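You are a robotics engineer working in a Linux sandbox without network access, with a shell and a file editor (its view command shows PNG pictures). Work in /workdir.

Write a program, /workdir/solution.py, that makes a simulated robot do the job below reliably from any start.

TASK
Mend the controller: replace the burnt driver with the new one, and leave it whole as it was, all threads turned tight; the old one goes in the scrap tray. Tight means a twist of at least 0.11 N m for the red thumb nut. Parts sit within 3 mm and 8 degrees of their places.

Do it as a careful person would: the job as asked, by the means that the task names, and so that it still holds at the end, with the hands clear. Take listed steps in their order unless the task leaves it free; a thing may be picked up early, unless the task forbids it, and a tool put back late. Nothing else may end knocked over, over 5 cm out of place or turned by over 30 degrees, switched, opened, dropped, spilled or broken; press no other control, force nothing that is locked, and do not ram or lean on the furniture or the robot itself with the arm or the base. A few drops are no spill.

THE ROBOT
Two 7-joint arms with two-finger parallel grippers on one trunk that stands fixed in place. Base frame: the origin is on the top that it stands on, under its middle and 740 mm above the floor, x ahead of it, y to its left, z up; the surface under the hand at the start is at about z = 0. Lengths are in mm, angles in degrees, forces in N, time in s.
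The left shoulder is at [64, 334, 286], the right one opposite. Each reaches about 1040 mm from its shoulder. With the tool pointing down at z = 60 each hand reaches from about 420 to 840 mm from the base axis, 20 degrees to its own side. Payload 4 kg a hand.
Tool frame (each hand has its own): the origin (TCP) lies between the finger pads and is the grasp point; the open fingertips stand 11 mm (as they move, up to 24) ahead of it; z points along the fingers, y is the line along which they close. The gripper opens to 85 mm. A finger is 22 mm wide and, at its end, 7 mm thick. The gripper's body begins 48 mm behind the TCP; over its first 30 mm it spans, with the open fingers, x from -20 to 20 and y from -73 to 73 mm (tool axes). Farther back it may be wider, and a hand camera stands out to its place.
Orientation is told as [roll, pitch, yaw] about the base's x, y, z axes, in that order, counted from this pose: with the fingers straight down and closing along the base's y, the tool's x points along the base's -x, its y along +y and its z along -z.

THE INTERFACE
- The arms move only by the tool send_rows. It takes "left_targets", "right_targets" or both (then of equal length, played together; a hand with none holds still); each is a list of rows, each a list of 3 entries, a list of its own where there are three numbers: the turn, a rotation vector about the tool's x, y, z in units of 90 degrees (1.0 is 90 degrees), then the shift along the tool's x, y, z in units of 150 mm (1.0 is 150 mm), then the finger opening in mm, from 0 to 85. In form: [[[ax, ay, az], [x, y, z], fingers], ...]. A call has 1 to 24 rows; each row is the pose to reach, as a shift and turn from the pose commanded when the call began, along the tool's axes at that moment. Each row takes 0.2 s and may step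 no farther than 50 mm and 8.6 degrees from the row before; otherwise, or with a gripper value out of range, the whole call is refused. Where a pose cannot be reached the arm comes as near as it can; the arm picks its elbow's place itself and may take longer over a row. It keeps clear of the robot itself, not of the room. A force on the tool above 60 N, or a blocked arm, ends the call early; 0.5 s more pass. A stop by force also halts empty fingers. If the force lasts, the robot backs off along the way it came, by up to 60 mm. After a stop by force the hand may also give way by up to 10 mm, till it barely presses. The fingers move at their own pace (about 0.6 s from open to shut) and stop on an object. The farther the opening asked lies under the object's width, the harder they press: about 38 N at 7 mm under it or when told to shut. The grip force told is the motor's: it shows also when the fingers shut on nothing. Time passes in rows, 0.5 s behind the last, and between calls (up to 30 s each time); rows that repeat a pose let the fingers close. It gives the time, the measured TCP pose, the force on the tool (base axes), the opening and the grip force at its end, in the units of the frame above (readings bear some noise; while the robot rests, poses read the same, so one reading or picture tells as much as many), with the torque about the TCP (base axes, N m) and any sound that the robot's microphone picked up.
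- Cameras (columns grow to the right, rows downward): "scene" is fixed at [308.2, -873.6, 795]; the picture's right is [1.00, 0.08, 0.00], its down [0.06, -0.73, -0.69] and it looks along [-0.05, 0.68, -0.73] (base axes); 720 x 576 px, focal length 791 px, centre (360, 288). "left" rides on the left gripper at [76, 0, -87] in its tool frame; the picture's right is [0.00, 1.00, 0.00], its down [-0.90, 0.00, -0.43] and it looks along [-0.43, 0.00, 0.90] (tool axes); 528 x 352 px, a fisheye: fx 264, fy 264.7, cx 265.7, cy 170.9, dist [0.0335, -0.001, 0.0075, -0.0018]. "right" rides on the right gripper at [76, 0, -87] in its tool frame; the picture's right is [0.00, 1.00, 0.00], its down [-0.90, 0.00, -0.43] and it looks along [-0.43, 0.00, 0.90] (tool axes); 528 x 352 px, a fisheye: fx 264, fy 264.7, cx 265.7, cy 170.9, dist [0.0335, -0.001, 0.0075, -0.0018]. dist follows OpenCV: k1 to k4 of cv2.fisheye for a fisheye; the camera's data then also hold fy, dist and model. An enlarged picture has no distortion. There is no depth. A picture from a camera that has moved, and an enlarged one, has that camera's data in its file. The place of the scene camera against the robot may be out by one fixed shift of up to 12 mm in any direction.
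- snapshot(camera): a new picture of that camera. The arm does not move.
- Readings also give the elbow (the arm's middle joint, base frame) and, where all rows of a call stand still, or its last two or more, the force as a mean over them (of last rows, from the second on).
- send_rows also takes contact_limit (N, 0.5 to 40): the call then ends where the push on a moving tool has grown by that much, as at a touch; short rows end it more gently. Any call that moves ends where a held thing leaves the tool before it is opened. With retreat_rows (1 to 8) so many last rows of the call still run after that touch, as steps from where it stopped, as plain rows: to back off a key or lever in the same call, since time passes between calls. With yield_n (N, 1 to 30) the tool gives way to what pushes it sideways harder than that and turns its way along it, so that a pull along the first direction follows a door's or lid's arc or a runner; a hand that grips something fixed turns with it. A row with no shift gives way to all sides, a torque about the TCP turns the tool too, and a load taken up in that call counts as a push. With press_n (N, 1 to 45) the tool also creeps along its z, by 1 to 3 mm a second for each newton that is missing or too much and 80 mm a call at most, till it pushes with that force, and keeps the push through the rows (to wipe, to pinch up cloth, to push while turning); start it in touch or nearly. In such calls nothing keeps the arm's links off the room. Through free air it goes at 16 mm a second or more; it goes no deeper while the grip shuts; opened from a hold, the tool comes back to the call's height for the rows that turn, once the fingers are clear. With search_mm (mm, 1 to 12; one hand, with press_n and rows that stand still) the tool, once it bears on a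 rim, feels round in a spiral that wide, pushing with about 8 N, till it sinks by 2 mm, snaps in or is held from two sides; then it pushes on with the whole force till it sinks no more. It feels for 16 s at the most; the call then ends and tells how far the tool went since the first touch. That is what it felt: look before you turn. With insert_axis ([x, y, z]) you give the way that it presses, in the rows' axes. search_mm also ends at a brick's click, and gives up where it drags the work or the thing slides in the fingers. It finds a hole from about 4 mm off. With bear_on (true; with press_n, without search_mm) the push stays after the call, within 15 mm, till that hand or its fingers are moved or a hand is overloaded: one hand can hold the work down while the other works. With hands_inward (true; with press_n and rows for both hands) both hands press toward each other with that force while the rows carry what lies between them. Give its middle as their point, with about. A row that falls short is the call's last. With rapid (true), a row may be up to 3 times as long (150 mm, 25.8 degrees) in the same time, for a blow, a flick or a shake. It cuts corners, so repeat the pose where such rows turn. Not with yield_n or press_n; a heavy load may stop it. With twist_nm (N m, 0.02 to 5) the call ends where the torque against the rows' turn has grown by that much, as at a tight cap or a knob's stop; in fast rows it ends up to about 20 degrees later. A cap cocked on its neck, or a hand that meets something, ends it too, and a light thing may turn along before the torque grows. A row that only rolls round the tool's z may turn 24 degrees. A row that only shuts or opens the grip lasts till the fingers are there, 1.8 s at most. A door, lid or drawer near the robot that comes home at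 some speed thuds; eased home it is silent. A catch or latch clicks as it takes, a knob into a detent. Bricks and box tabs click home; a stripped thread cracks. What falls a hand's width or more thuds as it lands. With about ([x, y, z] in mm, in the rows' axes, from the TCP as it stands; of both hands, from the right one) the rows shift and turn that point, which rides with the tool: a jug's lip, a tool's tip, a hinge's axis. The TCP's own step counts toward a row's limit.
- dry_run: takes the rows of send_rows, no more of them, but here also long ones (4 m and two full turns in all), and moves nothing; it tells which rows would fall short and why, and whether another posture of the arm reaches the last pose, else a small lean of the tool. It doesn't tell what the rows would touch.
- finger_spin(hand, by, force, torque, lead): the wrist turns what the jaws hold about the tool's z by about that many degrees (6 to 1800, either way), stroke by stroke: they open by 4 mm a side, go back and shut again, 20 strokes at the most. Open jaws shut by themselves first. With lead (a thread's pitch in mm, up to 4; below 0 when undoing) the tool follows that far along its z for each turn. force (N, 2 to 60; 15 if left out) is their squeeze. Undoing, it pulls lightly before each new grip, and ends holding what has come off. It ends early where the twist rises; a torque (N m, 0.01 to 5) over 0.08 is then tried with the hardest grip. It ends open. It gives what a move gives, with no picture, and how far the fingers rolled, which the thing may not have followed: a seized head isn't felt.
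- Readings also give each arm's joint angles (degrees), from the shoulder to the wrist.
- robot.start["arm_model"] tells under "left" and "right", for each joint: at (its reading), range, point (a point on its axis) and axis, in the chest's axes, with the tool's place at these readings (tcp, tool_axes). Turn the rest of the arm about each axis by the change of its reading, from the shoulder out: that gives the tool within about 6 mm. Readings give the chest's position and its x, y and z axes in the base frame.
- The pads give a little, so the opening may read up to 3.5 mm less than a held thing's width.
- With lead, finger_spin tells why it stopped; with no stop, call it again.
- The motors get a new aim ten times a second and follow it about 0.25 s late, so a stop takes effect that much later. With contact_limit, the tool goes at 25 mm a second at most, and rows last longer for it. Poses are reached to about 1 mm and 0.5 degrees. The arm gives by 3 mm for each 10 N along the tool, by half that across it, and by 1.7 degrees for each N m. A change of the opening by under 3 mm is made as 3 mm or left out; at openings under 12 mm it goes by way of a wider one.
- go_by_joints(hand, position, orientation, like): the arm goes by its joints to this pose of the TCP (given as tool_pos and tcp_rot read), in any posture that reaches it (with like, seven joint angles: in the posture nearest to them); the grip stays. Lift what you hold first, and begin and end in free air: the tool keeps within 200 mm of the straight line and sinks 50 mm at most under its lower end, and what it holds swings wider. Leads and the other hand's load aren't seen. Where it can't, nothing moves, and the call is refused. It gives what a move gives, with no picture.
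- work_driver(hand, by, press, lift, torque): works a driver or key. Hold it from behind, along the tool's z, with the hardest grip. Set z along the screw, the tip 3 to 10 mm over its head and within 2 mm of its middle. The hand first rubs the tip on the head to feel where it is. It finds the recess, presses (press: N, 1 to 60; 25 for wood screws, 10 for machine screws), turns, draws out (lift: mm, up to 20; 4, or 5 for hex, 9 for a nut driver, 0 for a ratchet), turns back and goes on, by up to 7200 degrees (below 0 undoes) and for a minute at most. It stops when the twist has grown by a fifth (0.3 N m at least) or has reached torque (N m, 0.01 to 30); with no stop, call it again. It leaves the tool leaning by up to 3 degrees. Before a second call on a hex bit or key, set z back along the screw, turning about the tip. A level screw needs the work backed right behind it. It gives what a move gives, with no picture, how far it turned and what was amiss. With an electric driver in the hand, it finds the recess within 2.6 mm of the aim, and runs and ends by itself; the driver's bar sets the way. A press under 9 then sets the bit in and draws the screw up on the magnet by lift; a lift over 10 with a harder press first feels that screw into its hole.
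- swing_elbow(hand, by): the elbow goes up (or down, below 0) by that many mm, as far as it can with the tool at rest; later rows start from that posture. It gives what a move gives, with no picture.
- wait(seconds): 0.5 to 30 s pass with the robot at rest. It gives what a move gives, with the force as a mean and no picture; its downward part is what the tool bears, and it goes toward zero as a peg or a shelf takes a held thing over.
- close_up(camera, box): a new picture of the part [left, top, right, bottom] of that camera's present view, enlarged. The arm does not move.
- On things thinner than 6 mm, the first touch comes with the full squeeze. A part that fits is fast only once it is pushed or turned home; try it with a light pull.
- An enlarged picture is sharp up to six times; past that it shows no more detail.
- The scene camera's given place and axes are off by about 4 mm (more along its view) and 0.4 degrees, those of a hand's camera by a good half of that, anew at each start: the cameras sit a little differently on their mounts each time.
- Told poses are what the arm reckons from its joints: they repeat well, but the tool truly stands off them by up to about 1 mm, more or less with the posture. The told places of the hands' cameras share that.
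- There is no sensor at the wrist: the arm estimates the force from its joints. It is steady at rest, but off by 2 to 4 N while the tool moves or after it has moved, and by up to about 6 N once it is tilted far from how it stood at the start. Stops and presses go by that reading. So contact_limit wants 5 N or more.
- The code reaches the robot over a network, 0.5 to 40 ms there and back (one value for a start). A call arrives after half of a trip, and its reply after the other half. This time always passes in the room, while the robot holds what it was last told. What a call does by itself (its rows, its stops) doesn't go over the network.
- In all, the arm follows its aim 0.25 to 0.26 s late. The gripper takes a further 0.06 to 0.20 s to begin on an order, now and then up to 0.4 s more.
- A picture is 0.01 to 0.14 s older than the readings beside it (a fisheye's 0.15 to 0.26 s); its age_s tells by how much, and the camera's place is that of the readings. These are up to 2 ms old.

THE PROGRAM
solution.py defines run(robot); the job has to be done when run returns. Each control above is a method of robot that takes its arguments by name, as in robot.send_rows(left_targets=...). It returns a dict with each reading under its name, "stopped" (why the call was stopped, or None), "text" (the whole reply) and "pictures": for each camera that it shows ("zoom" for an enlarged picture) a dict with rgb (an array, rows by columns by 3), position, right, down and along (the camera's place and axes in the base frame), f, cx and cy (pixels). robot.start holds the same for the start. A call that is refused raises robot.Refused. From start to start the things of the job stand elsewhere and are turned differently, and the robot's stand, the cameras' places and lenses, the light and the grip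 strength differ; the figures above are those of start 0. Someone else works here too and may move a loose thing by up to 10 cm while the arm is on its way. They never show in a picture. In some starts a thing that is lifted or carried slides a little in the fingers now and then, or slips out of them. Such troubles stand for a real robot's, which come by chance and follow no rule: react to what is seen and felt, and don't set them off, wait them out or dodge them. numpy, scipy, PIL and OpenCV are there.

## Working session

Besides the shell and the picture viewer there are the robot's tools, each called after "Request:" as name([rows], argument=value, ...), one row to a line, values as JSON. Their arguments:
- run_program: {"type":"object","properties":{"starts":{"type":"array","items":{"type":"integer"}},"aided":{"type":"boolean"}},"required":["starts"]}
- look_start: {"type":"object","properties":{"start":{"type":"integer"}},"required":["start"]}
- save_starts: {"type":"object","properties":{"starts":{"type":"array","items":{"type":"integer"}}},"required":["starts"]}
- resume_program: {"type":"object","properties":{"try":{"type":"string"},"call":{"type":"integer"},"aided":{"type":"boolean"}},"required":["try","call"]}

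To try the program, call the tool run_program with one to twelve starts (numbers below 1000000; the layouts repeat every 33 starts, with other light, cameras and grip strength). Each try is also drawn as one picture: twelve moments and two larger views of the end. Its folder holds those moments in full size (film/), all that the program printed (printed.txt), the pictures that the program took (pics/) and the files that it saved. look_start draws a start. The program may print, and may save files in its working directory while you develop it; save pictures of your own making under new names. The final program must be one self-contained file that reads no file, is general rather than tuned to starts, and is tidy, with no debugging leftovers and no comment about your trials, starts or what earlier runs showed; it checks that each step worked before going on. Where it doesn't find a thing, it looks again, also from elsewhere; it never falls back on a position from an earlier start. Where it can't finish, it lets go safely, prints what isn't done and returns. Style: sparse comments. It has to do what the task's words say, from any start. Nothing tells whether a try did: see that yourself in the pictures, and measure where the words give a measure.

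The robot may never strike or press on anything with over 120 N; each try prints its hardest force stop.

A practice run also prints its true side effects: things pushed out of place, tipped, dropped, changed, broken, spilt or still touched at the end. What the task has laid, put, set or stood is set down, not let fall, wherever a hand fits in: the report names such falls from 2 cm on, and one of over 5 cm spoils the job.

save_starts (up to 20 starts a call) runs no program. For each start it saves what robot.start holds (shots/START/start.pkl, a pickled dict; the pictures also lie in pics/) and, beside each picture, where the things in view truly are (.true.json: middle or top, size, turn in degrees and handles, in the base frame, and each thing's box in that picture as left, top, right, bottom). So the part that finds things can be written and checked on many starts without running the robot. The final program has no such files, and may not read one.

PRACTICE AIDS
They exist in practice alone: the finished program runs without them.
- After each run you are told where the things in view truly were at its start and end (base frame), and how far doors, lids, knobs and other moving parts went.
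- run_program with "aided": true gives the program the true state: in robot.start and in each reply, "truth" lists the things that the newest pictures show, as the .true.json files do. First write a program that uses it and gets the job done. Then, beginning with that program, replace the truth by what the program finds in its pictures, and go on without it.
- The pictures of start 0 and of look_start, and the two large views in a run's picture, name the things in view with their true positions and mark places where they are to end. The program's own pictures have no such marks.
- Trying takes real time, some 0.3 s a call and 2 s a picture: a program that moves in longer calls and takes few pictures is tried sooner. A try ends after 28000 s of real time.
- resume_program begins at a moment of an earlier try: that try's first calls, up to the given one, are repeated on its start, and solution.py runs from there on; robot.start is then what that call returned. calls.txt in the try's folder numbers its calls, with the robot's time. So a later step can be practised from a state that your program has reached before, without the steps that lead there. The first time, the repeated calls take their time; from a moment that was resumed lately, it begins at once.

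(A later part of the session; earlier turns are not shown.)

```bash
cd /workdir && python3 dev/build.py hook && cat dev/build.py dev/hook.py && cat src/1_basics.py src/2_views.py
```

```text
import glob,sys
src='\n\n'.join(open(f).read().rstrip('\n')+'\n' for f in sorted(glob.glob('/workdir/src/*.py')))
open('/workdir/dev/sol.py','w').write(src)
if len(sys.argv)>1:
    if sys.argv[1]!='final':
        for f in sys.argv[1:]: src+='\n\n'+open(f'/workdir/dev/{f}.py').read()
    open('/workdir/solution.py','w').write(src)
import pickle, traceback, builtins, time, os
_S = {'n': 0, 'truth': None, 'step': ''}
def log(*a):
    with open('log.txt', 'a') as f: builtins.print(*a, file=f)
def print(*a):
    log('PRINT', *a); builtins.print(str(a[0])[:110])
def _f(v, n=1): return ' '.join(f'{x:.{n}f}' for x in v)
def _fr(f): return 'None' if f is None else f'{_f(f.p)} y{f.yaw:.1f} t{f.tilt:.1f}'
_N = {'plotter controller': 'C', 'fan hood': 'H', 'driver': 'D', 'burnt driver': 'B', 'red thumb nut': 'N', 'scrap tray': 'T', 'leaflet': 'L'}
class Proxy:
    def __init__(s, r): s.r = r; s.start = r.start; s.Refused = r.Refused
    def __getattr__(s, name):
        def call(**k):
            try: r = getattr(s.r, name)(**k)
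            except s.r.Refused as e: log('REFUSED', name, e); raise
            _S['n'] += 1
            h = k.get('hand') or ('left' if 'left_targets' in k else 'right' if 'right_targets' in k else None)
            fs = [f.name for f in traceback.extract_stack()[:-1] if f.name not in ('call', 'send', 'line', 'w', '<lambda>')][-2:]
            if h:
                o = {a: b for a, b in k.items() if not a.endswith('targets') and a != 'hand'}
                extra = ' '.join(l for l in r['text'].split('\n') if not l.startswith(('left', 'right', 'chest', 'clock', 'stopped', 'truth')))[:150]
                log(f"#{_S['n']} t{r['clock']} {'/'.join(fs)} {h[0]}{len(k.get(h + '_targets', []))} {o or ''} p {_f(r[h + '_tool_pos'])} r {_f(r[h + '_tcp_rot'])} F {_f(r[h + '_wrist_force'])} Tz {r[h + '_wrist_torque'][2]} o{r[h + '_opening']} g{r[h + '_finger_force']} q {_f(r[h + '_joint angles'], 0)}", ('STOP ' + r['stopped'][:130]) if r['stopped'] else '', extra)
            else:
                _S['truth'] = r.get('truth')
                log(f"#{_S['n']} t{r.get('clock')} {'/'.join(fs)} {name} {k.get('camera')}", 'TRUE', ' | '.join(f"{_N[t['name']]} {_f(t['centre'], 0)} y{t['yaw']:.0f} t{t['tilt']}" for t in r.get('truth') or [] if 'centre' in t and t['name'] in _N))
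            return r
        return call
def _wrap(cls, name, after):
    old = getattr(cls, name)
    def w(*a, **k):
        r = old(*a, **k); after(r, *a); return r
    setattr(cls, name, w)
def _keep(v):
    if not hasattr(v, 'n'): v.n = _S['n']; v.truth = _S['truth']
def _dump(v, **k):
    os.makedirs('v', exist_ok=True)
    d = dict(v.__dict__); d['colours'] = None; d['clear'] = cv2.imencode('.png', v.clear.astype(np.uint8))[1]; d['rgb'] = cv2.imencode('.png', v.rgb)[1]; d['camera'] = (v.camera.p, v.camera.R)
    pickle.dump((d, k), open(f'v/{v.n:04d}_{k["kind"]}.pkl', 'wb'))
_wrap(View, '__init__', lambda r, v, *a: (_keep(v), _S.update(view=v)))
_fit = fit
def fit(view, parts, guess, *a, **k):
    r = _fit(view, parts, guess, *a, **k); view.best = max(getattr(view, 'best', 0), r[1]); return r
_match = match
def match(views, pattern, *a, **k):
    r = _match(views, pattern, *a, **k); a[1] == 60 and pattern is HOOD_PATTERN or log('   match', [n for n, p in globals().items() if p is pattern][0], _fr(r[0]), f'{r[1]:.2f}'); return r
_pr = lambda f: None if f is None else (f.p, f.R)
def _meas(r, s, t, arm, *a):
    v = _S['view']; log('   MEASURE', t.name, r, _fr(t.frame), f'share {v.best:.2f}')
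    _dump(v, kind=t.name.split()[0] + ('open' if t.pattern is OPEN_PATTERN else ''), frame=_pr(t.frame), hand=_pr(arm.frame), side=arm.side, ok=r, filled=list(s.controller.filled), step=_S['step'])
def _held(r, s, arm, *a):
    v = _S['view']; t = arm.load; f = arm.frame @ t.held; c = f(t.size * UP / 2)
    tt = sorted([x for x in v.truth or [] if 'centre' in x and abs(x['size'][2] - t.size[2]) < 1], key=lambda x: length(x['centre'] - c))
    log('   HELD', t.name, r, _f(stance_of(t.held.inverse())), f'share {v.best:.2f}', *([f"err {_f((c - tt[0]['centre']) @ arm.frame.R)} tt{tt[0]['tilt']}"] if tt else []))
    _dump(v, kind='held' + t.name.split()[0], frame=_pr(f), hand=_pr(arm.frame), side=arm.side, ok=r, ctl=_pr(s.controller.frame), filled=list(s.controller.filled))
def _cal(r, s, arm):
    v = _S['view']; log('   CAL', arm.side, arm.calibrated, _f(arm.mount.p), f'{v.best:.2f}'); _dump(v, kind='cal', hand=_pr(arm.frame), opening=arm.read('opening'), mount=_pr(arm.mount), side=arm.side)
_wrap(Sight, 'measure', _meas); _wrap(Sight, 'measure_held', _held); _wrap(Sight, 'calibrate', _cal)
_wrap(Sight, 'scene_view', lambda v, *a: _dump(v, kind='scene')); _wrap(Sight, 'hand_view', lambda v, *a: _dump(v, kind='wide'))
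_wrap(Sight, 'spot', lambda r, s, t, *a: t.pattern or a[1] == 60 or log('   spot', t.name, _fr(r)))
_wrap(Hands, 'choose_grip', lambda r, s, t, *a: log('   grip', t.name, r[0].side, _f(r[1]), r[2]))
_wrap(Job, 'choose_stroke', lambda r, *a: log('   stroke', r[0].side, _f(r[1]), r[2]))
_wrap(Job, 'touch_socket', lambda r, s, arm, *a: log('   pins off', _f(s.socket().inverse()((arm.frame @ s.spare.held).p), 2)))
_wrap(Hands, 'lower', lambda r, *a: log(f'   lower short {r:.1f}'))
_wrap(Job, 'stroke', lambda r, s, arm, *a: log('   swivel %.0f' % arm.elbow_aside()[0]) if _S['n'] % 5 == 0 else 0)
_att = Job.attempt
def _attempt(s, name, step):
    log('=====', name); _S['step'] = name; _S['job'] = s
    rb = s.robot; s.robot = None
    for a in s.arms: a.robot = None
    try: pickle.dump(_state(s), open(f'state_{_S["n"]}.pkl', 'wb'))
    finally:
        s.robot = rb
        for a in s.arms: a.robot = rb
    return _att(s, name, step)
def _state(s):
    import io
    class P(pickle.Pickler):
        def persistent_id(p, o):
            if isinstance(o, type) and globals().get(o.__name__) is o: return o.__name__
            if isinstance(o, list):
                for n in ('OPEN_PATTERN', 'CLOSED_PATTERN', 'HOODED_PATTERN'):
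                    if globals()[n] is o: return n
    b = io.BytesIO(); P(b).dump(s); import zlib; return zlib.compress(b.getvalue(), 1)
Job.attempt = _attempt
_run = run
RESUME = None
def run(robot):
    try:
        if RESUME:
            import io, zlib
            class U(pickle.Unpickler):
                def persistent_load(p, n): return globals()[n]
            old = U(io.BytesIO(zlib.decompress(pickle.load(open(f'/workdir/runs/{RESUME[0]}/state_{RESUME[1]}.pkl', 'rb'))))).load(); _S['n'] = RESUME[1]
            def init(s, rb):
                s.__dict__.update(old.__dict__); s.robot = rb
                for a in s.arms: a.robot = rb
            Job.__init__ = init; st = Job.steps; Job.steps = lambda s: st(s)[RESUME[2]:RESUME[3]]
        _run(Proxy(robot))
    except Exception: log(traceback.format_exc()); builtins.print('EXC', traceback.format_exc()[-250:])
_route = Room.route
def _rt(s, arm, goal, opening):
    t = time.process_time()
    try: return _route(s, arm, goal, opening)
    except Trouble:
        job = _S['job']; rb = job.robot; job.robot = None
        for a in job.arms: a.robot = None
        job.fail = (arm.side, goal, opening); pickle.dump(_state(job), open(f'route_{_S["n"]}.pkl', 'wb')); job.robot = rb
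        for a in job.arms: a.robot = rb
        log('   NOROUTE', arm.side, _f(arm.stance), '->', _f(goal), _f(s.clearance(arm, [arm.stance, goal], opening, arm.load, others=True)), _f(s.clearance(arm, [arm.stance, goal], opening, arm.load))); raise
    finally:
        if time.process_time() - t > 1: log(f'   slow route {time.process_time() - t:.1f}')
Room.route = _rt
_wrap(Arm, 'picture', lambda v, *a: _S.update(pics=_S.get('pics', [])[-1:] + [v]))
def _insp(r, s, t):
    c = t.frame(t.size * UP / 2); v = _S['pics'][-1]
    tt = sorted([x for x in v.truth or [] if 'centre' in x and x['name'].split()[-1] == t.name.split()[-1]], key=lambda x: length(x['centre'] - c))
    log('   INSPECT', t.name, r, _f(c), f'tilt {t.frame.tilt:.0f} yaw {t.frame.yaw:.0f} share {getattr(v, "best", 0):.2f}', *([f"true {_f(tt[0]['centre'], 0)} tilt {tt[0]['tilt']} yaw {tt[0]['yaw']}"] if tt else []))
    for v in _S['pics']: _dump(v, kind='insp' + t.name.split()[0], frame=_pr(t.frame), ok=r)
_wrap(Rescue, 'inspect', _insp)
"""Mend the controller: open it, swap the burnt driver for the new one, close it again.

Lengths are in mm, angles in degrees. A hand's frame has its origin between the
fingertips and its z pointing back up the fingers; a part's has it under its middle.
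"""
import copy
import itertools
import time

import cv2
import numpy as np
from scipy.spatial.transform import Rotation

UP = np.array([0.0, 0.0, 1.0])
TOOL_AXES = np.diag([-1.0, 1.0, -1.0])
TCP = np.array([0.0, 0.0, 20.0])

# The controller, with its front toward -y.
STUD_X = 56.0
SOCKETS_X = (-32.0, 0.0, 32.0)
HOOD_SEAT, DRIVER_SEAT, NUT_SEAT = 16.0, 23.0, 56.0
THREAD_PITCH, THREAD_LENGTH, PIN_LENGTH = 0.8, 4.7, 5.8
TIGHT = 0.11


class Trouble(Exception):
    """A step did not work out."""


def spin(rotvec):
    return Rotation.from_rotvec(rotvec, degrees=True).as_matrix()


def rotvec_of(matrix):
    return Rotation.from_matrix(matrix).as_rotvec(degrees=True)


def wrap(angle, period=360):
    return (angle + period / 2) % period - period / 2


def length(v):
    return np.linalg.norm(v, axis=-1)


def bearing(v):
    return np.degrees(np.arctan2(v[..., 1], v[..., 0]))


def heading(angle):
    a = np.radians(angle)
    return np.stack([np.cos(a), np.sin(a), 0 * a], -1)


def ramp(value, low, high):
    return np.clip((value - low) / (high - low), 0, 1)


def lattice(*axes):
    return np.array(list(itertools.product(*map(np.atleast_1d, axes))), float)


def drum(x, y, zs, radius, n=24):
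    ring = radius * heading(np.arange(n) * 360 / n)
    return np.vstack([ring + (x, y, z) for z in np.atleast_1d(zs)])


class Frame:
    """A place and orientation; calling it maps its own points outward."""

    def __init__(self, p, R=np.eye(3)):
        self.p, self.R = np.array(p, float), np.array(R, float)

    def __call__(self, points):
        return np.asarray(points, float) @ self.R.T + self.p

    def __matmul__(self, other):
        return Frame(self(other.p), self.R @ other.R)

    def inverse(self):
        return Frame(-self.p @ self.R, self.R.T)

    def shifted(self, by):
        return Frame(self.p + by, self.R)

    @property
    def yaw(self):
        return float(bearing(self.R[:, 0]))

    @property
    def tilt(self):
        return float(np.degrees(np.arccos(np.clip(self.R[2, 2], -1, 1))))


def level(x, y, z=0.0, yaw=0.0):
    return Frame((x, y, z), spin(yaw * UP))


def apart(a, b):
    return float(length(a.p[:2] - b.p[:2]))
class View:
    """A picture, the camera that took it, and what of it the robot hides."""

    def __init__(self, picture, camera=None):
        self.rgb = picture["rgb"]
        axes = np.array([picture[k] for k in ("right", "down", "along")], float).T
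        self.camera = camera or Frame(picture["position"], axes)
        self.focal = np.array([picture["f"], picture.get("fy", picture["f"])], float)
        self.centre = np.array([picture["cx"], picture["cy"]], float)
        self.fisheye = picture["dist"] if picture.get("model") == "fisheye" else None
        self.size = np.array(self.rgb.shape[1::-1])
        self.clear = np.ones(self.rgb.shape[:2], np.float32)
        self.colours = None

    def bent(self, angle):
        return angle * np.polyval([*self.fisheye[::-1], 1], angle ** 2)

    def pixels(self, local):
        across = length(local[..., :2]) + 1e-9
        if self.fisheye is None:
            scale = 1 / np.maximum(local[..., 2], 0.05 * across)
        else:
            scale = self.bent(np.minimum(np.arctan2(across, local[..., 2]), 1.6)) / across
        return self.centre + self.focal * local[..., :2] * scale[..., None]

    def project(self, points):
        return self.pixels(self.camera.inverse()(points))

    def at_height(self, pixel, z):
        flat = (np.asarray(pixel, float) - self.centre) / self.focal
        if self.fisheye is not None:
            angles = np.linspace(0, 1.5, 300)
            radius = length(flat) + 1e-9
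            flat = flat * (np.tan(np.interp(radius, self.bent(angles), angles)) / radius)[..., None]
        ray = flat @ self.camera.R[:, :2].T + self.camera.R[:, 2]
        return self.camera.p + ray * ((z - self.camera.p[2]) / np.minimum(ray[..., 2], -0.05))[..., None]

    def scale(self, point):
        """Pixels to a millimetre there."""
        local = self.camera.inverse()(point)
        return self.focal[0] / max(local[2] if self.fisheye is None else length(local), 1)

    def outline(self, points):
        return cv2.convexHull(self.project(points).astype(np.float32))[:, 0]

    def hide(self, points):
        if self.camera.inverse()(points)[:, 2].max() > 0:
            cv2.fillConvexPoly(self.clear, self.outline(points).astype(np.int32), 0)

    def without(self, bodies):
        view = copy.copy(self)
        view.clear = self.clear.copy()
        for body in bodies:
            view.hide(body)
        return view

    def colour(self, name):
        """How much each pixel, from 0 to 1, has that colour."""
        if self.colours is None:
            self.colours = colour_maps(self.rgb, self.clear)
        return self.colours[name]


def colour_maps(rgb, clear):
    smooth = cv2.GaussianBlur(rgb.astype(np.float32), (0, 0), 0.8)
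    r, g, b = np.moveaxis(np.log(smooth + 10), -1, 0)
    light = smooth.max(-1)
    light = light / np.percentile(light[clear > 0] if clear.any() else light, 70)
    greenish = cv2.GaussianBlur(g - (r + b) / 2, (0, 0), 1.0)
    maps = {
        "red": ramp(r - np.maximum(g, b), 0.25, 0.55) * ramp(g - b, 0.5, 0.35),
        "purple": ramp(np.minimum(r, b) - g, 0.04, 0.2) * ramp(b - g, 0.1, 0.3) * ramp(b - r, -0.2, -0.05),
        "yellow": ramp(np.minimum(r, g) - b, 0.22, 0.42) * ramp(r - g, -0.15, -0.05) * ramp(light, 0.35, 0.6),
        "blue": ramp(b - r, 0.25, 0.55) * ramp(g - r, 0.0, 0.15),
        "green": ramp(g - np.maximum(r, b), 0.2, 0.4),
        "table": ramp(greenish, 0.06, 0.1) * ramp(greenish, 0.32, 0.24) * ramp(light, 0.25, 0.4),
        "light": np.log(light + 0.1),
    }
    plain = 1 - np.maximum.reduce([maps[k] for k in ("red", "purple", "yellow", "blue", "green", "table")])
    maps["pale"] = plain * ramp(light, 0.6, 0.85)
    maps["dark"] = plain * ramp(light, 0.8, 0.55) * clear
    maps["shade"], maps["any"] = -maps["light"], 2 * maps["light"]
    return {name: image.astype(np.float32) for name, image in maps.items()}


def sample(image, pixels):
    grid = (pixels - 0.5).astype(np.float32).reshape(len(pixels), -1, 2)
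    return cv2.remap(image, grid[..., 0], grid[..., 1], cv2.INTER_LINEAR).reshape(pixels.shape[:-1])


def blobs(view, colour, z):
    """Patches of a colour, as their place at height z and their area in mm2."""
    mask = (view.colour(colour) > 0.5).astype(np.uint8)
    gap = 2 * int(max(view.scale(view.at_height(view.size / 2, z)), 1)) + 1
    mask = cv2.morphologyEx(mask, cv2.MORPH_CLOSE, np.ones((gap, gap), np.uint8))
    _, _, stats, middles = cv2.connectedComponentsWithStats(mask)
    found = []
    for count, middle in zip(stats[1:, cv2.CC_STAT_AREA], middles[1:]):
        if count >= 10:
            place = view.at_height(middle + 0.5, z)
            found.append((place, count / view.scale(place) ** 2))
    return found


def floor_grid(centre, span, step, z=0.0):
    ticks = np.arange(-round(span / step), round(span / step) + 1) * step
    x, y = np.meshgrid(centre[0] + ticks, centre[1] + ticks, indexing="ij")
    return np.stack([x, y, np.full(x.shape, z)], -1)


def votes(views, colour, points):
    """+1 where the points show the colour, -1 where they show another, 0 where unseen."""
    total = seen = 0
    for view in views:
        pixels = view.project(points)
        clear = sample(view.clear, pixels)
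        total = total + clear * (2 * sample(view.colour(colour), pixels) - 1)
        seen = seen + clear
    return total / np.maximum(seen, 1)


def sweep(views, pattern, centre, span, step, yaws):
    """Tries a pattern of coloured points at every place and yaw; gives the best with its score."""
    pad = int(max(length(points[:, :2]).max() for points, _, _ in pattern) / step) + 2
    n = 2 * round(span / step) + 1
    layers = {}
    for points, colour, _ in pattern:
        for z in set(points[:, 2]):
            if (colour, z) not in layers:
                grid = floor_grid(centre, (n // 2 + pad) * step, step, centre[2] + z)
                layers[colour, z] = votes(views, colour, grid)
    whole = sum(abs(weight) for _, _, weight in pattern)
    best = (None, -2.0)
    for yaw in yaws:
        score = np.zeros((n, n), np.float32)
        turn = spin(yaw * UP).T / step
        for points, colour, weight in pattern:
            cells = np.rint(points @ turn).astype(int) + pad
            part = sum(layers[colour, z][i:i + n, j:j + n] for (i, j, _), z in zip(cells, points[:, 2]))
            score += part * (weight / len(points) / whole)
        i, j = np.unravel_index(cv2.GaussianBlur(score, (0, 0), 0.7).argmax(), score.shape)
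        if score[i, j] > best[1]:
            place = centre + step * np.array([i - n // 2, j - n // 2, 0])
            best = (level(*place, yaw), float(score[i, j]))
    return best


def match(views, pattern, centre, span, yaws, step=5):
    rough, _ = sweep(views, pattern, np.asarray(centre, float), span, step, yaws)
    return sweep(views, pattern, rough.p, 2 * step, 1.5, rough.yaw + np.arange(-6, 6.1, 1))


def edge_probes(view, parts, frame):
    """Points along the outlines of convex parts: place in the part, pixel, outward normal, part."""
    found = []
    hulls = [view.outline(frame(points)) for points, _ in parts]
    for k, (points, colour) in enumerate(parts):
        if colour is None:
            continue
        ring = points[cv2.convexHull(view.project(frame(points)).astype(np.float32), returnPoints=False)[:, 0]]
        for a, b in zip(ring, np.roll(ring, -1, 0)):
            ends = view.project(frame([a, b]))
            n = int(np.clip(length(ends[1] - ends[0]) / 7, 1, 24))
            local = a + (b - a) * ((np.arange(n) + 1) / (n + 1))[:, None]
            pixel = view.project(frame(local))
            along = view.project(frame(local + (b - a) * 0.01)) - pixel
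            normal = along[:, ::-1] * (1, -1) / (length(along)[:, None] + 1e-12)
            for row in zip(local, pixel, normal):
                outside = tuple(row[1] + row[2])
                covers = (hull for m, hull in enumerate(hulls) if m < k or m > k and parts[m][1] == colour)
                if all(cv2.pointPolygonTest(hull, outside, False) < 0 for hull in covers):
                    found.append((*row, k))
    return [np.array(column) for column in zip(*found)]


def edge_offsets(view, colour, pixel, normal, reach):
    """How far out along each normal the colour ends; NaN where it shows no end, and whether in view."""
    steps = np.arange(-np.ceil(reach) - 2, np.ceil(reach) + 2.1, 0.5)
    line = pixel[:, None] + normal[:, None] * steps[:, None]
    values = sample(view.colour(colour), line)
    clear = sample(view.clear, line) > 0.99
    fall = (values[:, :-8] - values[:, 8:]) * (clear[:, :-8] & clear[:, 8:])
    fall = np.abs(fall) if colour == "any" else fall
    steps = steps[4:-4]
    peak = (np.minimum(fall, 0.6 + 0.2 * fall) * (1 - 0.3 * np.abs(steps) / steps[-1])).argmax(1)
    near = np.maximum(fall, 0) ** 3 * (np.abs(steps - steps[peak, None]) <= 2.5)
    offset = (near * steps).sum(1) / (near.sum(1) + 1e-12)
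    return np.where(fall.max(1) > 0.25, offset, np.nan), clear[:, len(clear[0]) // 2]


def fit(view, parts, guess, freedom, reaches=(4, 2.5, 1.5, 0.8, 0.6)):
    """Pulls a model's outlines onto the picture's edges; gives its frame and the share of them that agree.

    Parts are convex, listed from front to back. Freedom is how far the guess may be
    off along and about the base's axes; reaches are the search ranges, round by round.
    """
    frame, moved, share = guess, np.zeros(6), 0.0
    freedom = np.asarray(freedom, float)
    if freedom.ndim == 1:
        freedom = np.diag(freedom)
    scale = view.scale(guess.p)
    for reach in reaches:
        reach = max(reach * scale, 2.0)
        probes = edge_probes(view, parts, frame)
        if not probes:
            return frame, 0.0
        local, pixel, normal, index = probes
        offset, seen = np.zeros(len(local)), np.zeros(len(local), bool)
        for k in set(index):
            own = index == k
            offset[own], seen[own] = edge_offsets(view, parts[k][1], pixel[own], normal[own], reach)
        good = seen & np.isfinite(offset)
        if good.sum() < 8:
            return frame, 0.0
        world, pixel, normal, offset = frame(local[good]), pixel[good], normal[good], offset[good]
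        slope = np.stack([((view.project(world + 0.01 * e) - pixel) * normal).sum(1) * 100 for e in np.eye(3)], 1)
        slope = np.hstack([slope, np.radians(np.cross(world - frame.p, slope))]) @ freedom
        noise, step = max(0.4 * scale, 1.5), np.zeros(6)
        for width in (1.0, 0.6, 0.4, 0.3):
            weight = 1 / (1 + ((offset - slope @ step) / (width * reach)) ** 2) ** 2 / noise ** 2
            step = np.linalg.solve((slope.T * weight) @ slope + np.eye(6), (slope.T * weight) @ offset - moved)
        moved += step
        change = freedom @ step
        frame = Frame(frame.p + change[:3], spin(change[3:]) @ frame.R)
        agree = np.abs(offset - slope @ step) < max(0.6 * scale, 1.3)
        share = agree.sum() / max(seen.sum(), 0.3 * len(seen))
    return frame, float(share)


def cover(view, thing, frame):
    """How well the picture shows the thing's colour, and its plain face if any, where that frame puts them."""
    canvas = np.zeros_like(view.clear)
    for points, colour in thing.parts_in(view, frame)[::-1]:
        cv2.fillConvexPoly(canvas, view.outline(frame(points)).astype(np.int32), float(colour == thing.colour))
    score = (canvas * (2 * view.colour(thing.colour or "pale") - 1)).sum() / view.scale(frame.p) ** 2 / 300
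    if thing.plain_face is not None and frame.tilt < 20:
        score += 1 - 2 * ramp(np.median(sample(view.colour("light"), view.project(frame(thing.plain_face))).std(1)), 0.01, 0.035)
    return score


def best_fit(view, thing, guesses, *options, enough=0.93):
    """Fits a thing from one guess after another; gives the best frame and its share."""
    best = (None, 0.0)
    for guess in guesses:
        result = fit(view, thing.parts_in(view, guess), guess, *options)
        best = max(best, result, key=lambda one: one[1])
        if best[1] > enough:
            break
    return best


def round_about(frame, distance):
    return [frame] + [frame.shifted(distance * heading(angle)) for angle in range(0, 360, 60)]
```

```bash
cd /workdir && cat src/3_models.py src/4_arm.py
```

```text
def on_leaflet(marks):
    return np.array([(x, -94 + 0.53 * z, z) for x, z, *_ in marks], float)


# Patterns, for finding things from afar: points, their colour and their weight.
LEAFLET_PATTERN = [
    (on_leaflet([(-164, 89), (-107, 71), (-83, 115), (-33, 97), (32, 76), (90, 61), (177, 61)]), "red", 1.5),
    (on_leaflet([(-21, 200), (-1, 195), (19, 190)]), "purple", 0.5),
    (on_leaflet([(-160, 160), (-130, 145), (-100, 150), (134, 61), (100, 35), (170, 35), (25, 35)]), "pale", -1),
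    (on_leaflet(lattice(np.linspace(-198, 198, 8), (15, 135, 215), 0)), "pale", 2),
    (lattice(np.linspace(-200, 200, 7), -108, 0), "table", 1),
]
HOOD_TOP = lattice((-64, -40, -26, 26, 40, 64), (-22, 22), 40)
FAN = np.vstack([drum(0, 0, 40, 13, 6), drum(0, 0, 40, 5, 3)])
HOOD_PATTERN = [
    (HOOD_TOP, "pale", 2), (drum(0, 0, 40, 24, 8), "pale", 1), (FAN, "dark", 2),
    (np.vstack([lattice((-50, 50), (-50, 50), 0), lattice((-90, 90), (-15, 15), 0)]), "pale", -1),
]
TERMINALS = lattice((-39, -32, -25, -7, 0, 7, 25, 32, 39), (33, 39), 24)
CLOSED_PATTERN = [
    (np.vstack([drum(x, 0, 66, 5, 3) for x in (-STUD_X, STUD_X)]), "red", 2),
    (HOOD_TOP + HOOD_SEAT * UP, "pale", 2), (FAN + HOOD_SEAT * UP, "dark", 1),
    (lattice((-72, -58, 58, 72), (-37, 37), 12), "dark", 1),
]
HOODED_PATTERN = CLOSED_PATTERN[1:]
OPEN_PATTERN = [
    (TERMINALS, "green", 1), (TERMINALS * (1, -1, 1), "green", -1),
    (lattice(SOCKETS_X, (-1, 7), 36), "purple", 1), (lattice((-66, 66), 0, 36), "purple", -1),
    (np.vstack([lattice((-70, 70), (-33, 0, 33), 16), lattice((-40, 0, 40), -34, 16)]), "dark", 1),
    (np.vstack([lattice((-92, 92), (-30, 30), 8), lattice((-60, 0, 60), (-56, 56), 8)]), "dark", -1),
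]
STUD_GAP_PATTERN = [(r * heading(np.arange(70, 291, 11)), "light", weight) for r, weight in ((2.85, -1), (4.2, 1))]
TRAY_PATTERN = [
    (np.vstack([lattice((-50, 0, 50), (-38, 0, 38), 26), lattice((-45, 45), (-33, 33), 4)]), "red", 1),
    (np.vstack([lattice((-63, 63), (-30, 0, 30), (0, 28)), lattice((-40, 0, 40), (-51, 51), (0, 28))]), "red", -1),
]


def slab(x, y, zs, corner):
    return np.vstack([lattice((corner - x, x - corner), (-y, y), zs), lattice((-x, x), (corner - y, y - corner), zs)])


# Outlines, for measuring things from near: convex parts and the colour that ends at their edge.
KNURL, HUB = (drum(0, 0, (4.2, 13.4), 10.45), "red"), (drum(0, 0, (0.2, 4.2), 6.5), "red")
HOOD_PARTS = [(drum(0, 0, 41.3, 17.25, 32), "shade"), (slab(68.1, 28, (0, 40), 3), "any")]
HOLE_PARTS = [(drum(x, 0, 40, 2.8), "shade") for x in (-STUD_X, STUD_X)]
BASE_PARTS = [(lattice((x - 11, x + 11), (31.1, 40.9), (16, 27)), "green") for x in SOCKETS_X]
BASE_PARTS += [(lattice((-61, 61), (-21.5, 21.5), 21.8), "blue"), (slab(78, 42, (0, 15.5), 5), "shade")]
DRIVER_BOARD = lattice((-10.5, 10.5), (-13, 13), (8.4, 9.8))
HEAT_SINK = lattice((-7, 7), (-4.45, 9.45), (9.8, 22))
TRIMMER = drum(0, -9.35, (9.8, 14.2), 2.9, 16)
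HEADERS = [(lattice((x - 1.3, x + 1.3), (-10.2, 10.2), (PIN_LENGTH, 8.4)), "dark") for x in (-7.6, 7.6)]


def driver_parts(colour, eye):
    parts = [(HEAT_SINK, colour), (DRIVER_BOARD, colour)]
    parts.insert(2 if eye[2] < 10 else 0 if eye[1] < -4 else 1, (TRIMMER, "yellow"))
    return HEADERS + parts if eye[2] < 30 else parts


def board_parts(filled):
    """The open controller, with drivers in the sockets at these x."""
    drivers = [(part + (x, 0, DRIVER_SEAT), None) for x in filled for part in (HEAT_SINK, DRIVER_BOARD, TRIMMER)]
    sockets = [(lattice((x - 12, x + 12), (-14, 14), (21, 30)), None) for x in SOCKETS_X]
    studs = [(drum(x, 0, (21, 66), 3, 8), None) for x in (-STUD_X, STUD_X)]
    dots = [(drum(x, -18, 21.8, 2.5, 16), "yellow") for x in SOCKETS_X]
    return drivers + sockets + studs + dots + BASE_PARTS


def finger_parts(opening):
    """Both fingertips as the hand's camera sees them, in the hand's frame."""
    parts = [(lattice(-10.25, (1.75, 6.85), (-1.2, 33)), "light"),
             (lattice((-10.25, 12), (-2, 20), (32, 60)), None),
             (lattice((-10.25, 9.1), (-0.15, 6.85), (-1.2, 34)), "shade"),
             (np.vstack([lattice(-10.25, (4, 10.5), 7.85), lattice(-10.25, (4, 12.35), (12.5, 34))]), "shade")]
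    return [((points + (0, opening / 2, 0)) * (1, side, 1), colour) for side in (-1, 1) for points, colour in parts]


class Thing:
    """Something on the table: where it was last seen, how to find it and how to hold it."""

    pattern = colour = plain_face = None
    period, likeness = 360, 0.6
    handle, grip_yaws, opening, squeeze = (0, 0, 0), (0, 180), 85, 0
    balls = np.zeros((0, 4))
    footprint = [(0, 40)]
    tips, yaws, grip_axes = (), range(0, 360, 20), range(0, 360, 90)

    def __init__(self, name, size):
        self.name, self.size = name, np.array(size, float)
        self.frame = self.held = None
        self.middle = 0.6 * self.size * UP
        self.astray, self.decoys = False, []

    @property
    def fitted(self):
        """Whether it sits on the controller."""
        return self.frame is not None and self.held is None and not self.astray and self.frame.p[2] > 8

    def box(self, margin=0.0):
        x, y, z = self.size / (2, 2, 1) + margin
        return lattice((-x, x), (-y, y), (-margin, z))

    def covers(self, points, margin=0.0):
        return (np.abs(self.frame.inverse()(points)[..., :2]) < self.size[:2] / 2 + margin).all(-1)

    def parts(self, eye):
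        return []

    def parts_in(self, view, frame):
        return self.parts(frame.inverse()(view.camera.p))

    @property
    def corners(self):
        return np.vstack([points for points, _ in self.parts(-UP)] + [(0, 0, 0)])


class Tray(Thing):
    pattern, colour, period = TRAY_PATTERN, "red", 180

    def __init__(self):
        super().__init__("scrap tray", (110, 85, 28))


class Controller(Thing):
    def __init__(self):
        super().__init__("controller", (156, 84, 66))
        self.pattern, self.filled = CLOSED_PATTERN, list(SOCKETS_X)

    def parts(self, eye):
        if self.pattern is OPEN_PATTERN:
            return board_parts(self.filled)
        return [(points + HOOD_SEAT * UP, colour) for points, colour in HOOD_PARTS]


class Hood(Thing):
    pattern, period = HOOD_PATTERN, 180
    handle, opening, squeeze = (0, 0, 22), 78, 50
    balls = np.array([(x, 0, 0, 37) for x in (-48, 0, 48)], float)
    footprint = [(-45, 46), (0, 52), (45, 46)]
    tips, yaws, grip_axes = lattice((0, -15, 15, -30, 30), (0, -12, 12, -24, 24), 0), [0], (90, 270)

    def __init__(self):
        super().__init__("hood", (136, 56, 40))

    def parts(self, eye):
        return HOOD_PARTS if self.fitted else HOLE_PARTS + HOOD_PARTS


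class Nut(Thing):
    colour, period, likeness = "red", 0, 0.8
    handle, grip_yaws, opening, squeeze = (0, 0, 6.5), range(0, 360, 15), 36, 16
    tips, grip_axes = lattice((0, 41, 90, 180), 0, 0), range(0, 360, 10)
    plain_face = np.stack([drum(0, 0, 13.4, radius) for radius in np.arange(4.5, 8.6, 0.5)], 1)

    def __init__(self, stud_x):
        super().__init__("thumb nut", (21, 21, 13))
        self.stud_x = stud_x

    def parts(self, eye):
        return [KNURL, HUB] if self.astray else [KNURL]


class Driver(Thing):
    handle, opening, squeeze = (0, 2.5, 19), 28, 8
    tips = np.vstack([lattice((0, -64, 64, -106, 133, 180), 0, 0), lattice(0, (-71, 71, -106, 106), 0)])

    def __init__(self, name, colour):
        super().__init__(name, (21, 26, 22))
        self.colour = colour

    def parts(self, eye):
        return driver_parts(self.colour, eye)
UPPER_ARM, FOREARM, WRIST = 420.8, 314.4, 329.5
NEAREST, FARTHEST = 246.5, 731.0
PICTURE_AGE = 0.26


def hand_balls(opening):
    """Spheres (x, y, z, radius) that cover a hand, in its frame."""
    half = opening / 2
    pairs = [(0, half + 5, 7, 12), (0, half + 10, 28, 14), (0, half + 16, 55, 18), (0, 42, 82, 24), (-55, 25, 185, 32)]
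    middle = [(0, 0, 95, 38), (-82, 0, 114, 26), (52, 0, 117, 26)] + [(0, 0, z, 45) for z in range(135, 340, 48)]
    return np.array(middle + pairs + [(x, -y, z, r) for x, y, z, r in pairs], float)


def hand_blocks(opening):
    """Convex pieces of a hand that its own camera looks past."""
    half, tip = opening / 2, 20 - np.interp(opening, (0, 15, 30, 60, 85), (23.7, 24.2, 23.5, 18.6, 10.9))
    side = [lattice((-11.7, 11.7), (half - 0.3, half + 7.5), (tip - 0.7, tip + 38)),
            lattice((-12, 12), (half + 5, half + 17), (tip + 7, tip + 40)),
            np.vstack([lattice((-19, 19), (half - 1, half + 24), tip + 36), lattice((-19, 19), (5, 45 + half), 70)])]
    return side + [block * (1, -1, 1) for block in side] + [lattice((-25, 25), (-45, 45), (66, 100))]


def chain(a, b, radius, n):
    t = np.linspace(0, 1, n)[:, None]
    points = np.asarray(a, float)[..., None, :] * (1 - t) + np.asarray(b, float)[..., None, :] * t
    return np.concatenate([points, np.full((*points.shape[:-1], 1), radius)], -1)


class Arm:
    """One arm with its hand and camera. A stance is (x, y, z, yaw, pitch) of the hand."""

    def __init__(self, robot, side):
        self.robot, self.side, self.reply = robot, side, robot.start
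        chest = Frame(robot.start["chest position"], np.transpose(robot.start["chest axes"]))
        joints = chest(robot.start["arm_model"][side]["point"])
        self.shoulder = np.array([*joints[0, :2], joints[1, 2]])
        self.foot = chain(self.shoulder * (1, 1, 0.05), self.shoulder + 35 * UP, 53, 10)
        self.frame = self.measured()
        self.order = min(self.read("opening"), 85.0)
        self.load = None
        self.lens = View(robot.start["pictures"][side])
        self.mount = self.frame.inverse() @ self.lens.camera
        self.mount.R = spin(rotvec_of(self.mount.R))
        self.calibrated = False
        self.failed = []

    def read(self, name):
        return self.reply[f"{self.side}_{name}"]

    def measured(self):
        R = Rotation.from_euler("xyz", self.read("tcp_rot"), degrees=True).as_matrix()
        return Frame(np.array(self.read("tool_pos")) - R @ TCP, R)

    @property
    def stance(self):
        return stance_of(self.frame)

    def posture(self, stances):
        """Hand axes, leaning a little where the reach needs it, and that lean."""
        R = Rotation.from_euler("ZY", stances[:, 3:], degrees=True).as_matrix()
        wrist = stances[:, :3] + WRIST * R[:, :, 2] - self.shoulder
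        radius = length(wrist[:, :2])
        low, high = (np.sqrt(np.maximum(r ** 2 - wrist[:, 2] ** 2, 0)) for r in (NEAREST, FARTHEST))
        lean = np.degrees((np.clip(radius, np.maximum(low, 170), high) - radius) / WRIST)
        return spin(heading(bearing(wrist) + 90) * lean[:, None]) @ R, np.abs(lean)

    def frame_at(self, stance):
        return Frame(stance[:3], self.posture(np.array([stance], float))[0][0])

    def radius(self, points):
        return length(points[..., :2] - self.shoulder[:2])

    def polar(self, stances):
        """(bearing, radius, z, twist of the wrist, pitch) about the arm's foot."""
        turn = bearing(stances[..., :2] - self.shoulder[:2])
        twist = wrap(stances[..., 3] - turn - 180)
        return np.stack([turn, self.radius(stances), stances[..., 2], twist, stances[..., 4]], -1)

    def unpolar(self, polars):
        turn, radius, z, twist, pitch = polars.T
        place = self.shoulder + radius[:, None] * heading(turn)
        return np.stack([place[:, 0], place[:, 1], z, turn + twist + 180, pitch], -1)

    def has_failed(self, stances):
        """How often the hand has had trouble at about these stances."""
        return sum((length(stances[:, :2] - one[:2]) < 20) & (np.abs(wrap(stances[:, 3] - one[3])) < 40)
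                   for one in self.failed)

    def elbow_circle(self, wrists):
        span = np.clip(length(wrists - self.shoulder), 150, UPPER_ARM + FOREARM - 1)[..., None]
        axis = (wrists - self.shoulder) / length(wrists - self.shoulder)[..., None]
        out = (UPPER_ARM ** 2 - FOREARM ** 2 + span ** 2) / (2 * span)
        aside = heading(bearing(axis) + 90) * np.sqrt(UPPER_ARM ** 2 - out ** 2)
        return self.shoulder + out * axis, np.cross(axis, aside), aside

    def joint_room(self, stances):
        """How far the joints stay from their limits, and the wrist from flipping over, with the elbow up."""
        R = self.posture(stances)[0]
        wrists = stances[:, :3] + WRIST * R[:, :, 2]
        middle, top, aside = self.elbow_circle(wrists)
        forearm = (middle + top - wrists) / FOREARM
        hinge = np.cross(forearm, R[:, :, 2])
        bend = np.degrees(np.arctan2(length(hinge), (forearm * R[:, :, 2]).sum(1)))
        downward = np.degrees((hinge * aside).sum(1) / length(aside))
        twist = wrap(bearing(np.einsum("ni,nij->nj", hinge, R)) + 90)
        swivel = bearing(wrists - self.shoulder)
        return np.min([168 - np.abs(swivel), 115 - bend, 163 - np.abs(twist), downward - 0.4 * np.abs(stances[:, 4])], 0)

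    def link_balls(self, wrists, elbows):
        return np.concatenate([chain(self.shoulder, elbows, 58, 7)[..., 2:, :], chain(elbows, wrists, 52, 6)], -2)

    def balls_at(self, stances, opening, load=None, swing=25.0):
        """For each stance, spheres that cover the hand with its load, the links, and these as the elbow swings."""
        R = self.posture(stances)[0]
        own = hand_balls(opening) if load is None else np.vstack([hand_balls(opening), load.balls])
        hand = np.tile(own, (len(R), 1, 1))
        hand[..., :3] = stances[:, None, :3] + np.einsum("nij,mj->nmi", R, own[:, :3])
        wrists = stances[:, :3] + WRIST * R[:, :, 2]
        middle, top, aside = self.elbow_circle(wrists)
        angle = np.radians(swing).reshape(-1, 1)
        swung = [self.link_balls(wrists, middle + top * np.cos(a) + aside * np.sin(a)) for a in (angle, -angle)]
        return hand, self.link_balls(wrists, middle + top), np.concatenate([hand] + swung, 1)

    def balls(self):
        """Spheres that cover the arm as it stands."""
        hand = hand_balls(self.read("opening"))
        hand[:, :3] = self.frame(hand[:, :3])
        elbow = np.array(self.read("elbow"))
        return np.vstack([hand, chain(self.shoulder, elbow, 58, 9), chain(elbow, self.frame(WRIST * UP), 52, 7)])

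    def elbow_aside(self):
        """How far the elbow has swung out of the upright plane, as an angle and a distance."""
        middle, top, aside = self.elbow_circle(self.frame(WRIST * UP))
        out = np.array(self.read("elbow")) - middle
        return abs(np.degrees(np.arctan2(out @ aside, out @ top))), abs(out @ aside) / length(aside)

    def raise_elbow(self, beyond=22):
        for _ in range(2):
            angle, distance = self.elbow_aside()
            if angle < beyond or distance < 40:
                return
            try:
                self.reply = self.robot.swing_elbow(hand=self.side, by=250)
            except self.robot.Refused:
                return

    def send(self, frames, orders=None, **options):
        """Plays one row for each frame; gives why the call stopped early, if it did."""
        orders = orders or [self.order] * len(frames)
        tool = Frame(self.frame(TCP), self.frame.R @ TOOL_AXES).inverse()
        rows = [[(rotvec_of(tool.R @ f.R @ TOOL_AXES) / 90).tolist(), (tool(f(TCP)) / 150).tolist(), float(order)]
                for f, order in zip(frames, orders)]
        self.reply = self.robot.send_rows(**{f"{self.side}_targets": rows}, **options)
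        self.order = orders[-1]
        stopped, reached = self.reply["stopped"], self.measured()
        fell_short = length(reached.p - frames[-1].p) > 3 + 0.7 * length(self.read("wrist_force"))
        self.frame = reached if stopped or fell_short or "press_n" in options else frames[-1]
        return stopped

    def settle(self, gain=0.5):
        """In free air: draws the reckoned pose toward the noisy reading."""
        now = self.measured()
        shift, turn = now.p - self.frame.p, rotvec_of(now.R @ self.frame.R.T)
        if length(shift) > 2 or length(turn) > 1.5:
            gain = 1.0
        self.frame = Frame(self.frame.p + gain * shift, spin(gain * turn) @ self.frame.R)

    def spaced(self, corners, step=42.0):
        """Frames, at most a row apart, from here through these."""
        frames = []
        for start, end in zip([self.frame] + corners, corners):
            shift, turn = end.p - start.p, rotvec_of(end.R @ start.R.T)
            n = int(np.ceil(max(length(shift) / step, length(turn) / 8.4, 1)))
            frames += [Frame(start.p + shift * t, spin(turn * t) @ start.R) for t in np.arange(1, n + 1) / n]
        return frames

    def line(self, goal, step=30.0, order=None, **options):
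        """Goes straight to a frame near by, in one call."""
        frames = self.spaced([goal], max(step, length(goal.p - self.frame.p) / 23.9))
        return self.send(frames, None if order is None else [order] * len(frames), **options)

    def rise(self, by, step=30.0, **options):
        return self.line(self.frame.shifted(by * UP), step, **options)

    def fingers(self, order):
        self.send([self.frame], [order])
        return self.read("opening")

    def grips(self, thing):
        return thing.squeeze + 1.5 < self.read("opening") < thing.size[1] + 4 and self.read("finger_force") > 5

    def picture(self, points=None, border=8):
        """The whole view, or the part of it round these points enlarged."""
        time.sleep(PICTURE_AGE)
        camera = self.frame @ self.mount
        if points is None:
            view = View(self.robot.snapshot(camera=self.side)["pictures"][self.side], camera)
        else:
            pixels = self.lens.pixels(camera.inverse()(points))
            low, high = pixels.min(0), pixels.max(0)
            half = np.clip((high - low).max() / 2 + border, 44, self.lens.size.min() / 2 - 1)
            middle = np.clip((low + high) / 2, half, self.lens.size - half)
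            box = [int(v) for v in (*(middle - half), *(middle + half))]
            view = View(self.robot.close_up(camera=self.side, box=box)["pictures"]["zoom"], camera)
        for block in hand_blocks(self.read("opening")):
            view.hide(self.frame(block))
        return view


def stance_of(frame):
    return np.array([*frame.p, bearing(frame.R[:, 1]) - 90, np.degrees(np.arctan2(-frame.R[2, 0], frame.R[2, 2]))])
```

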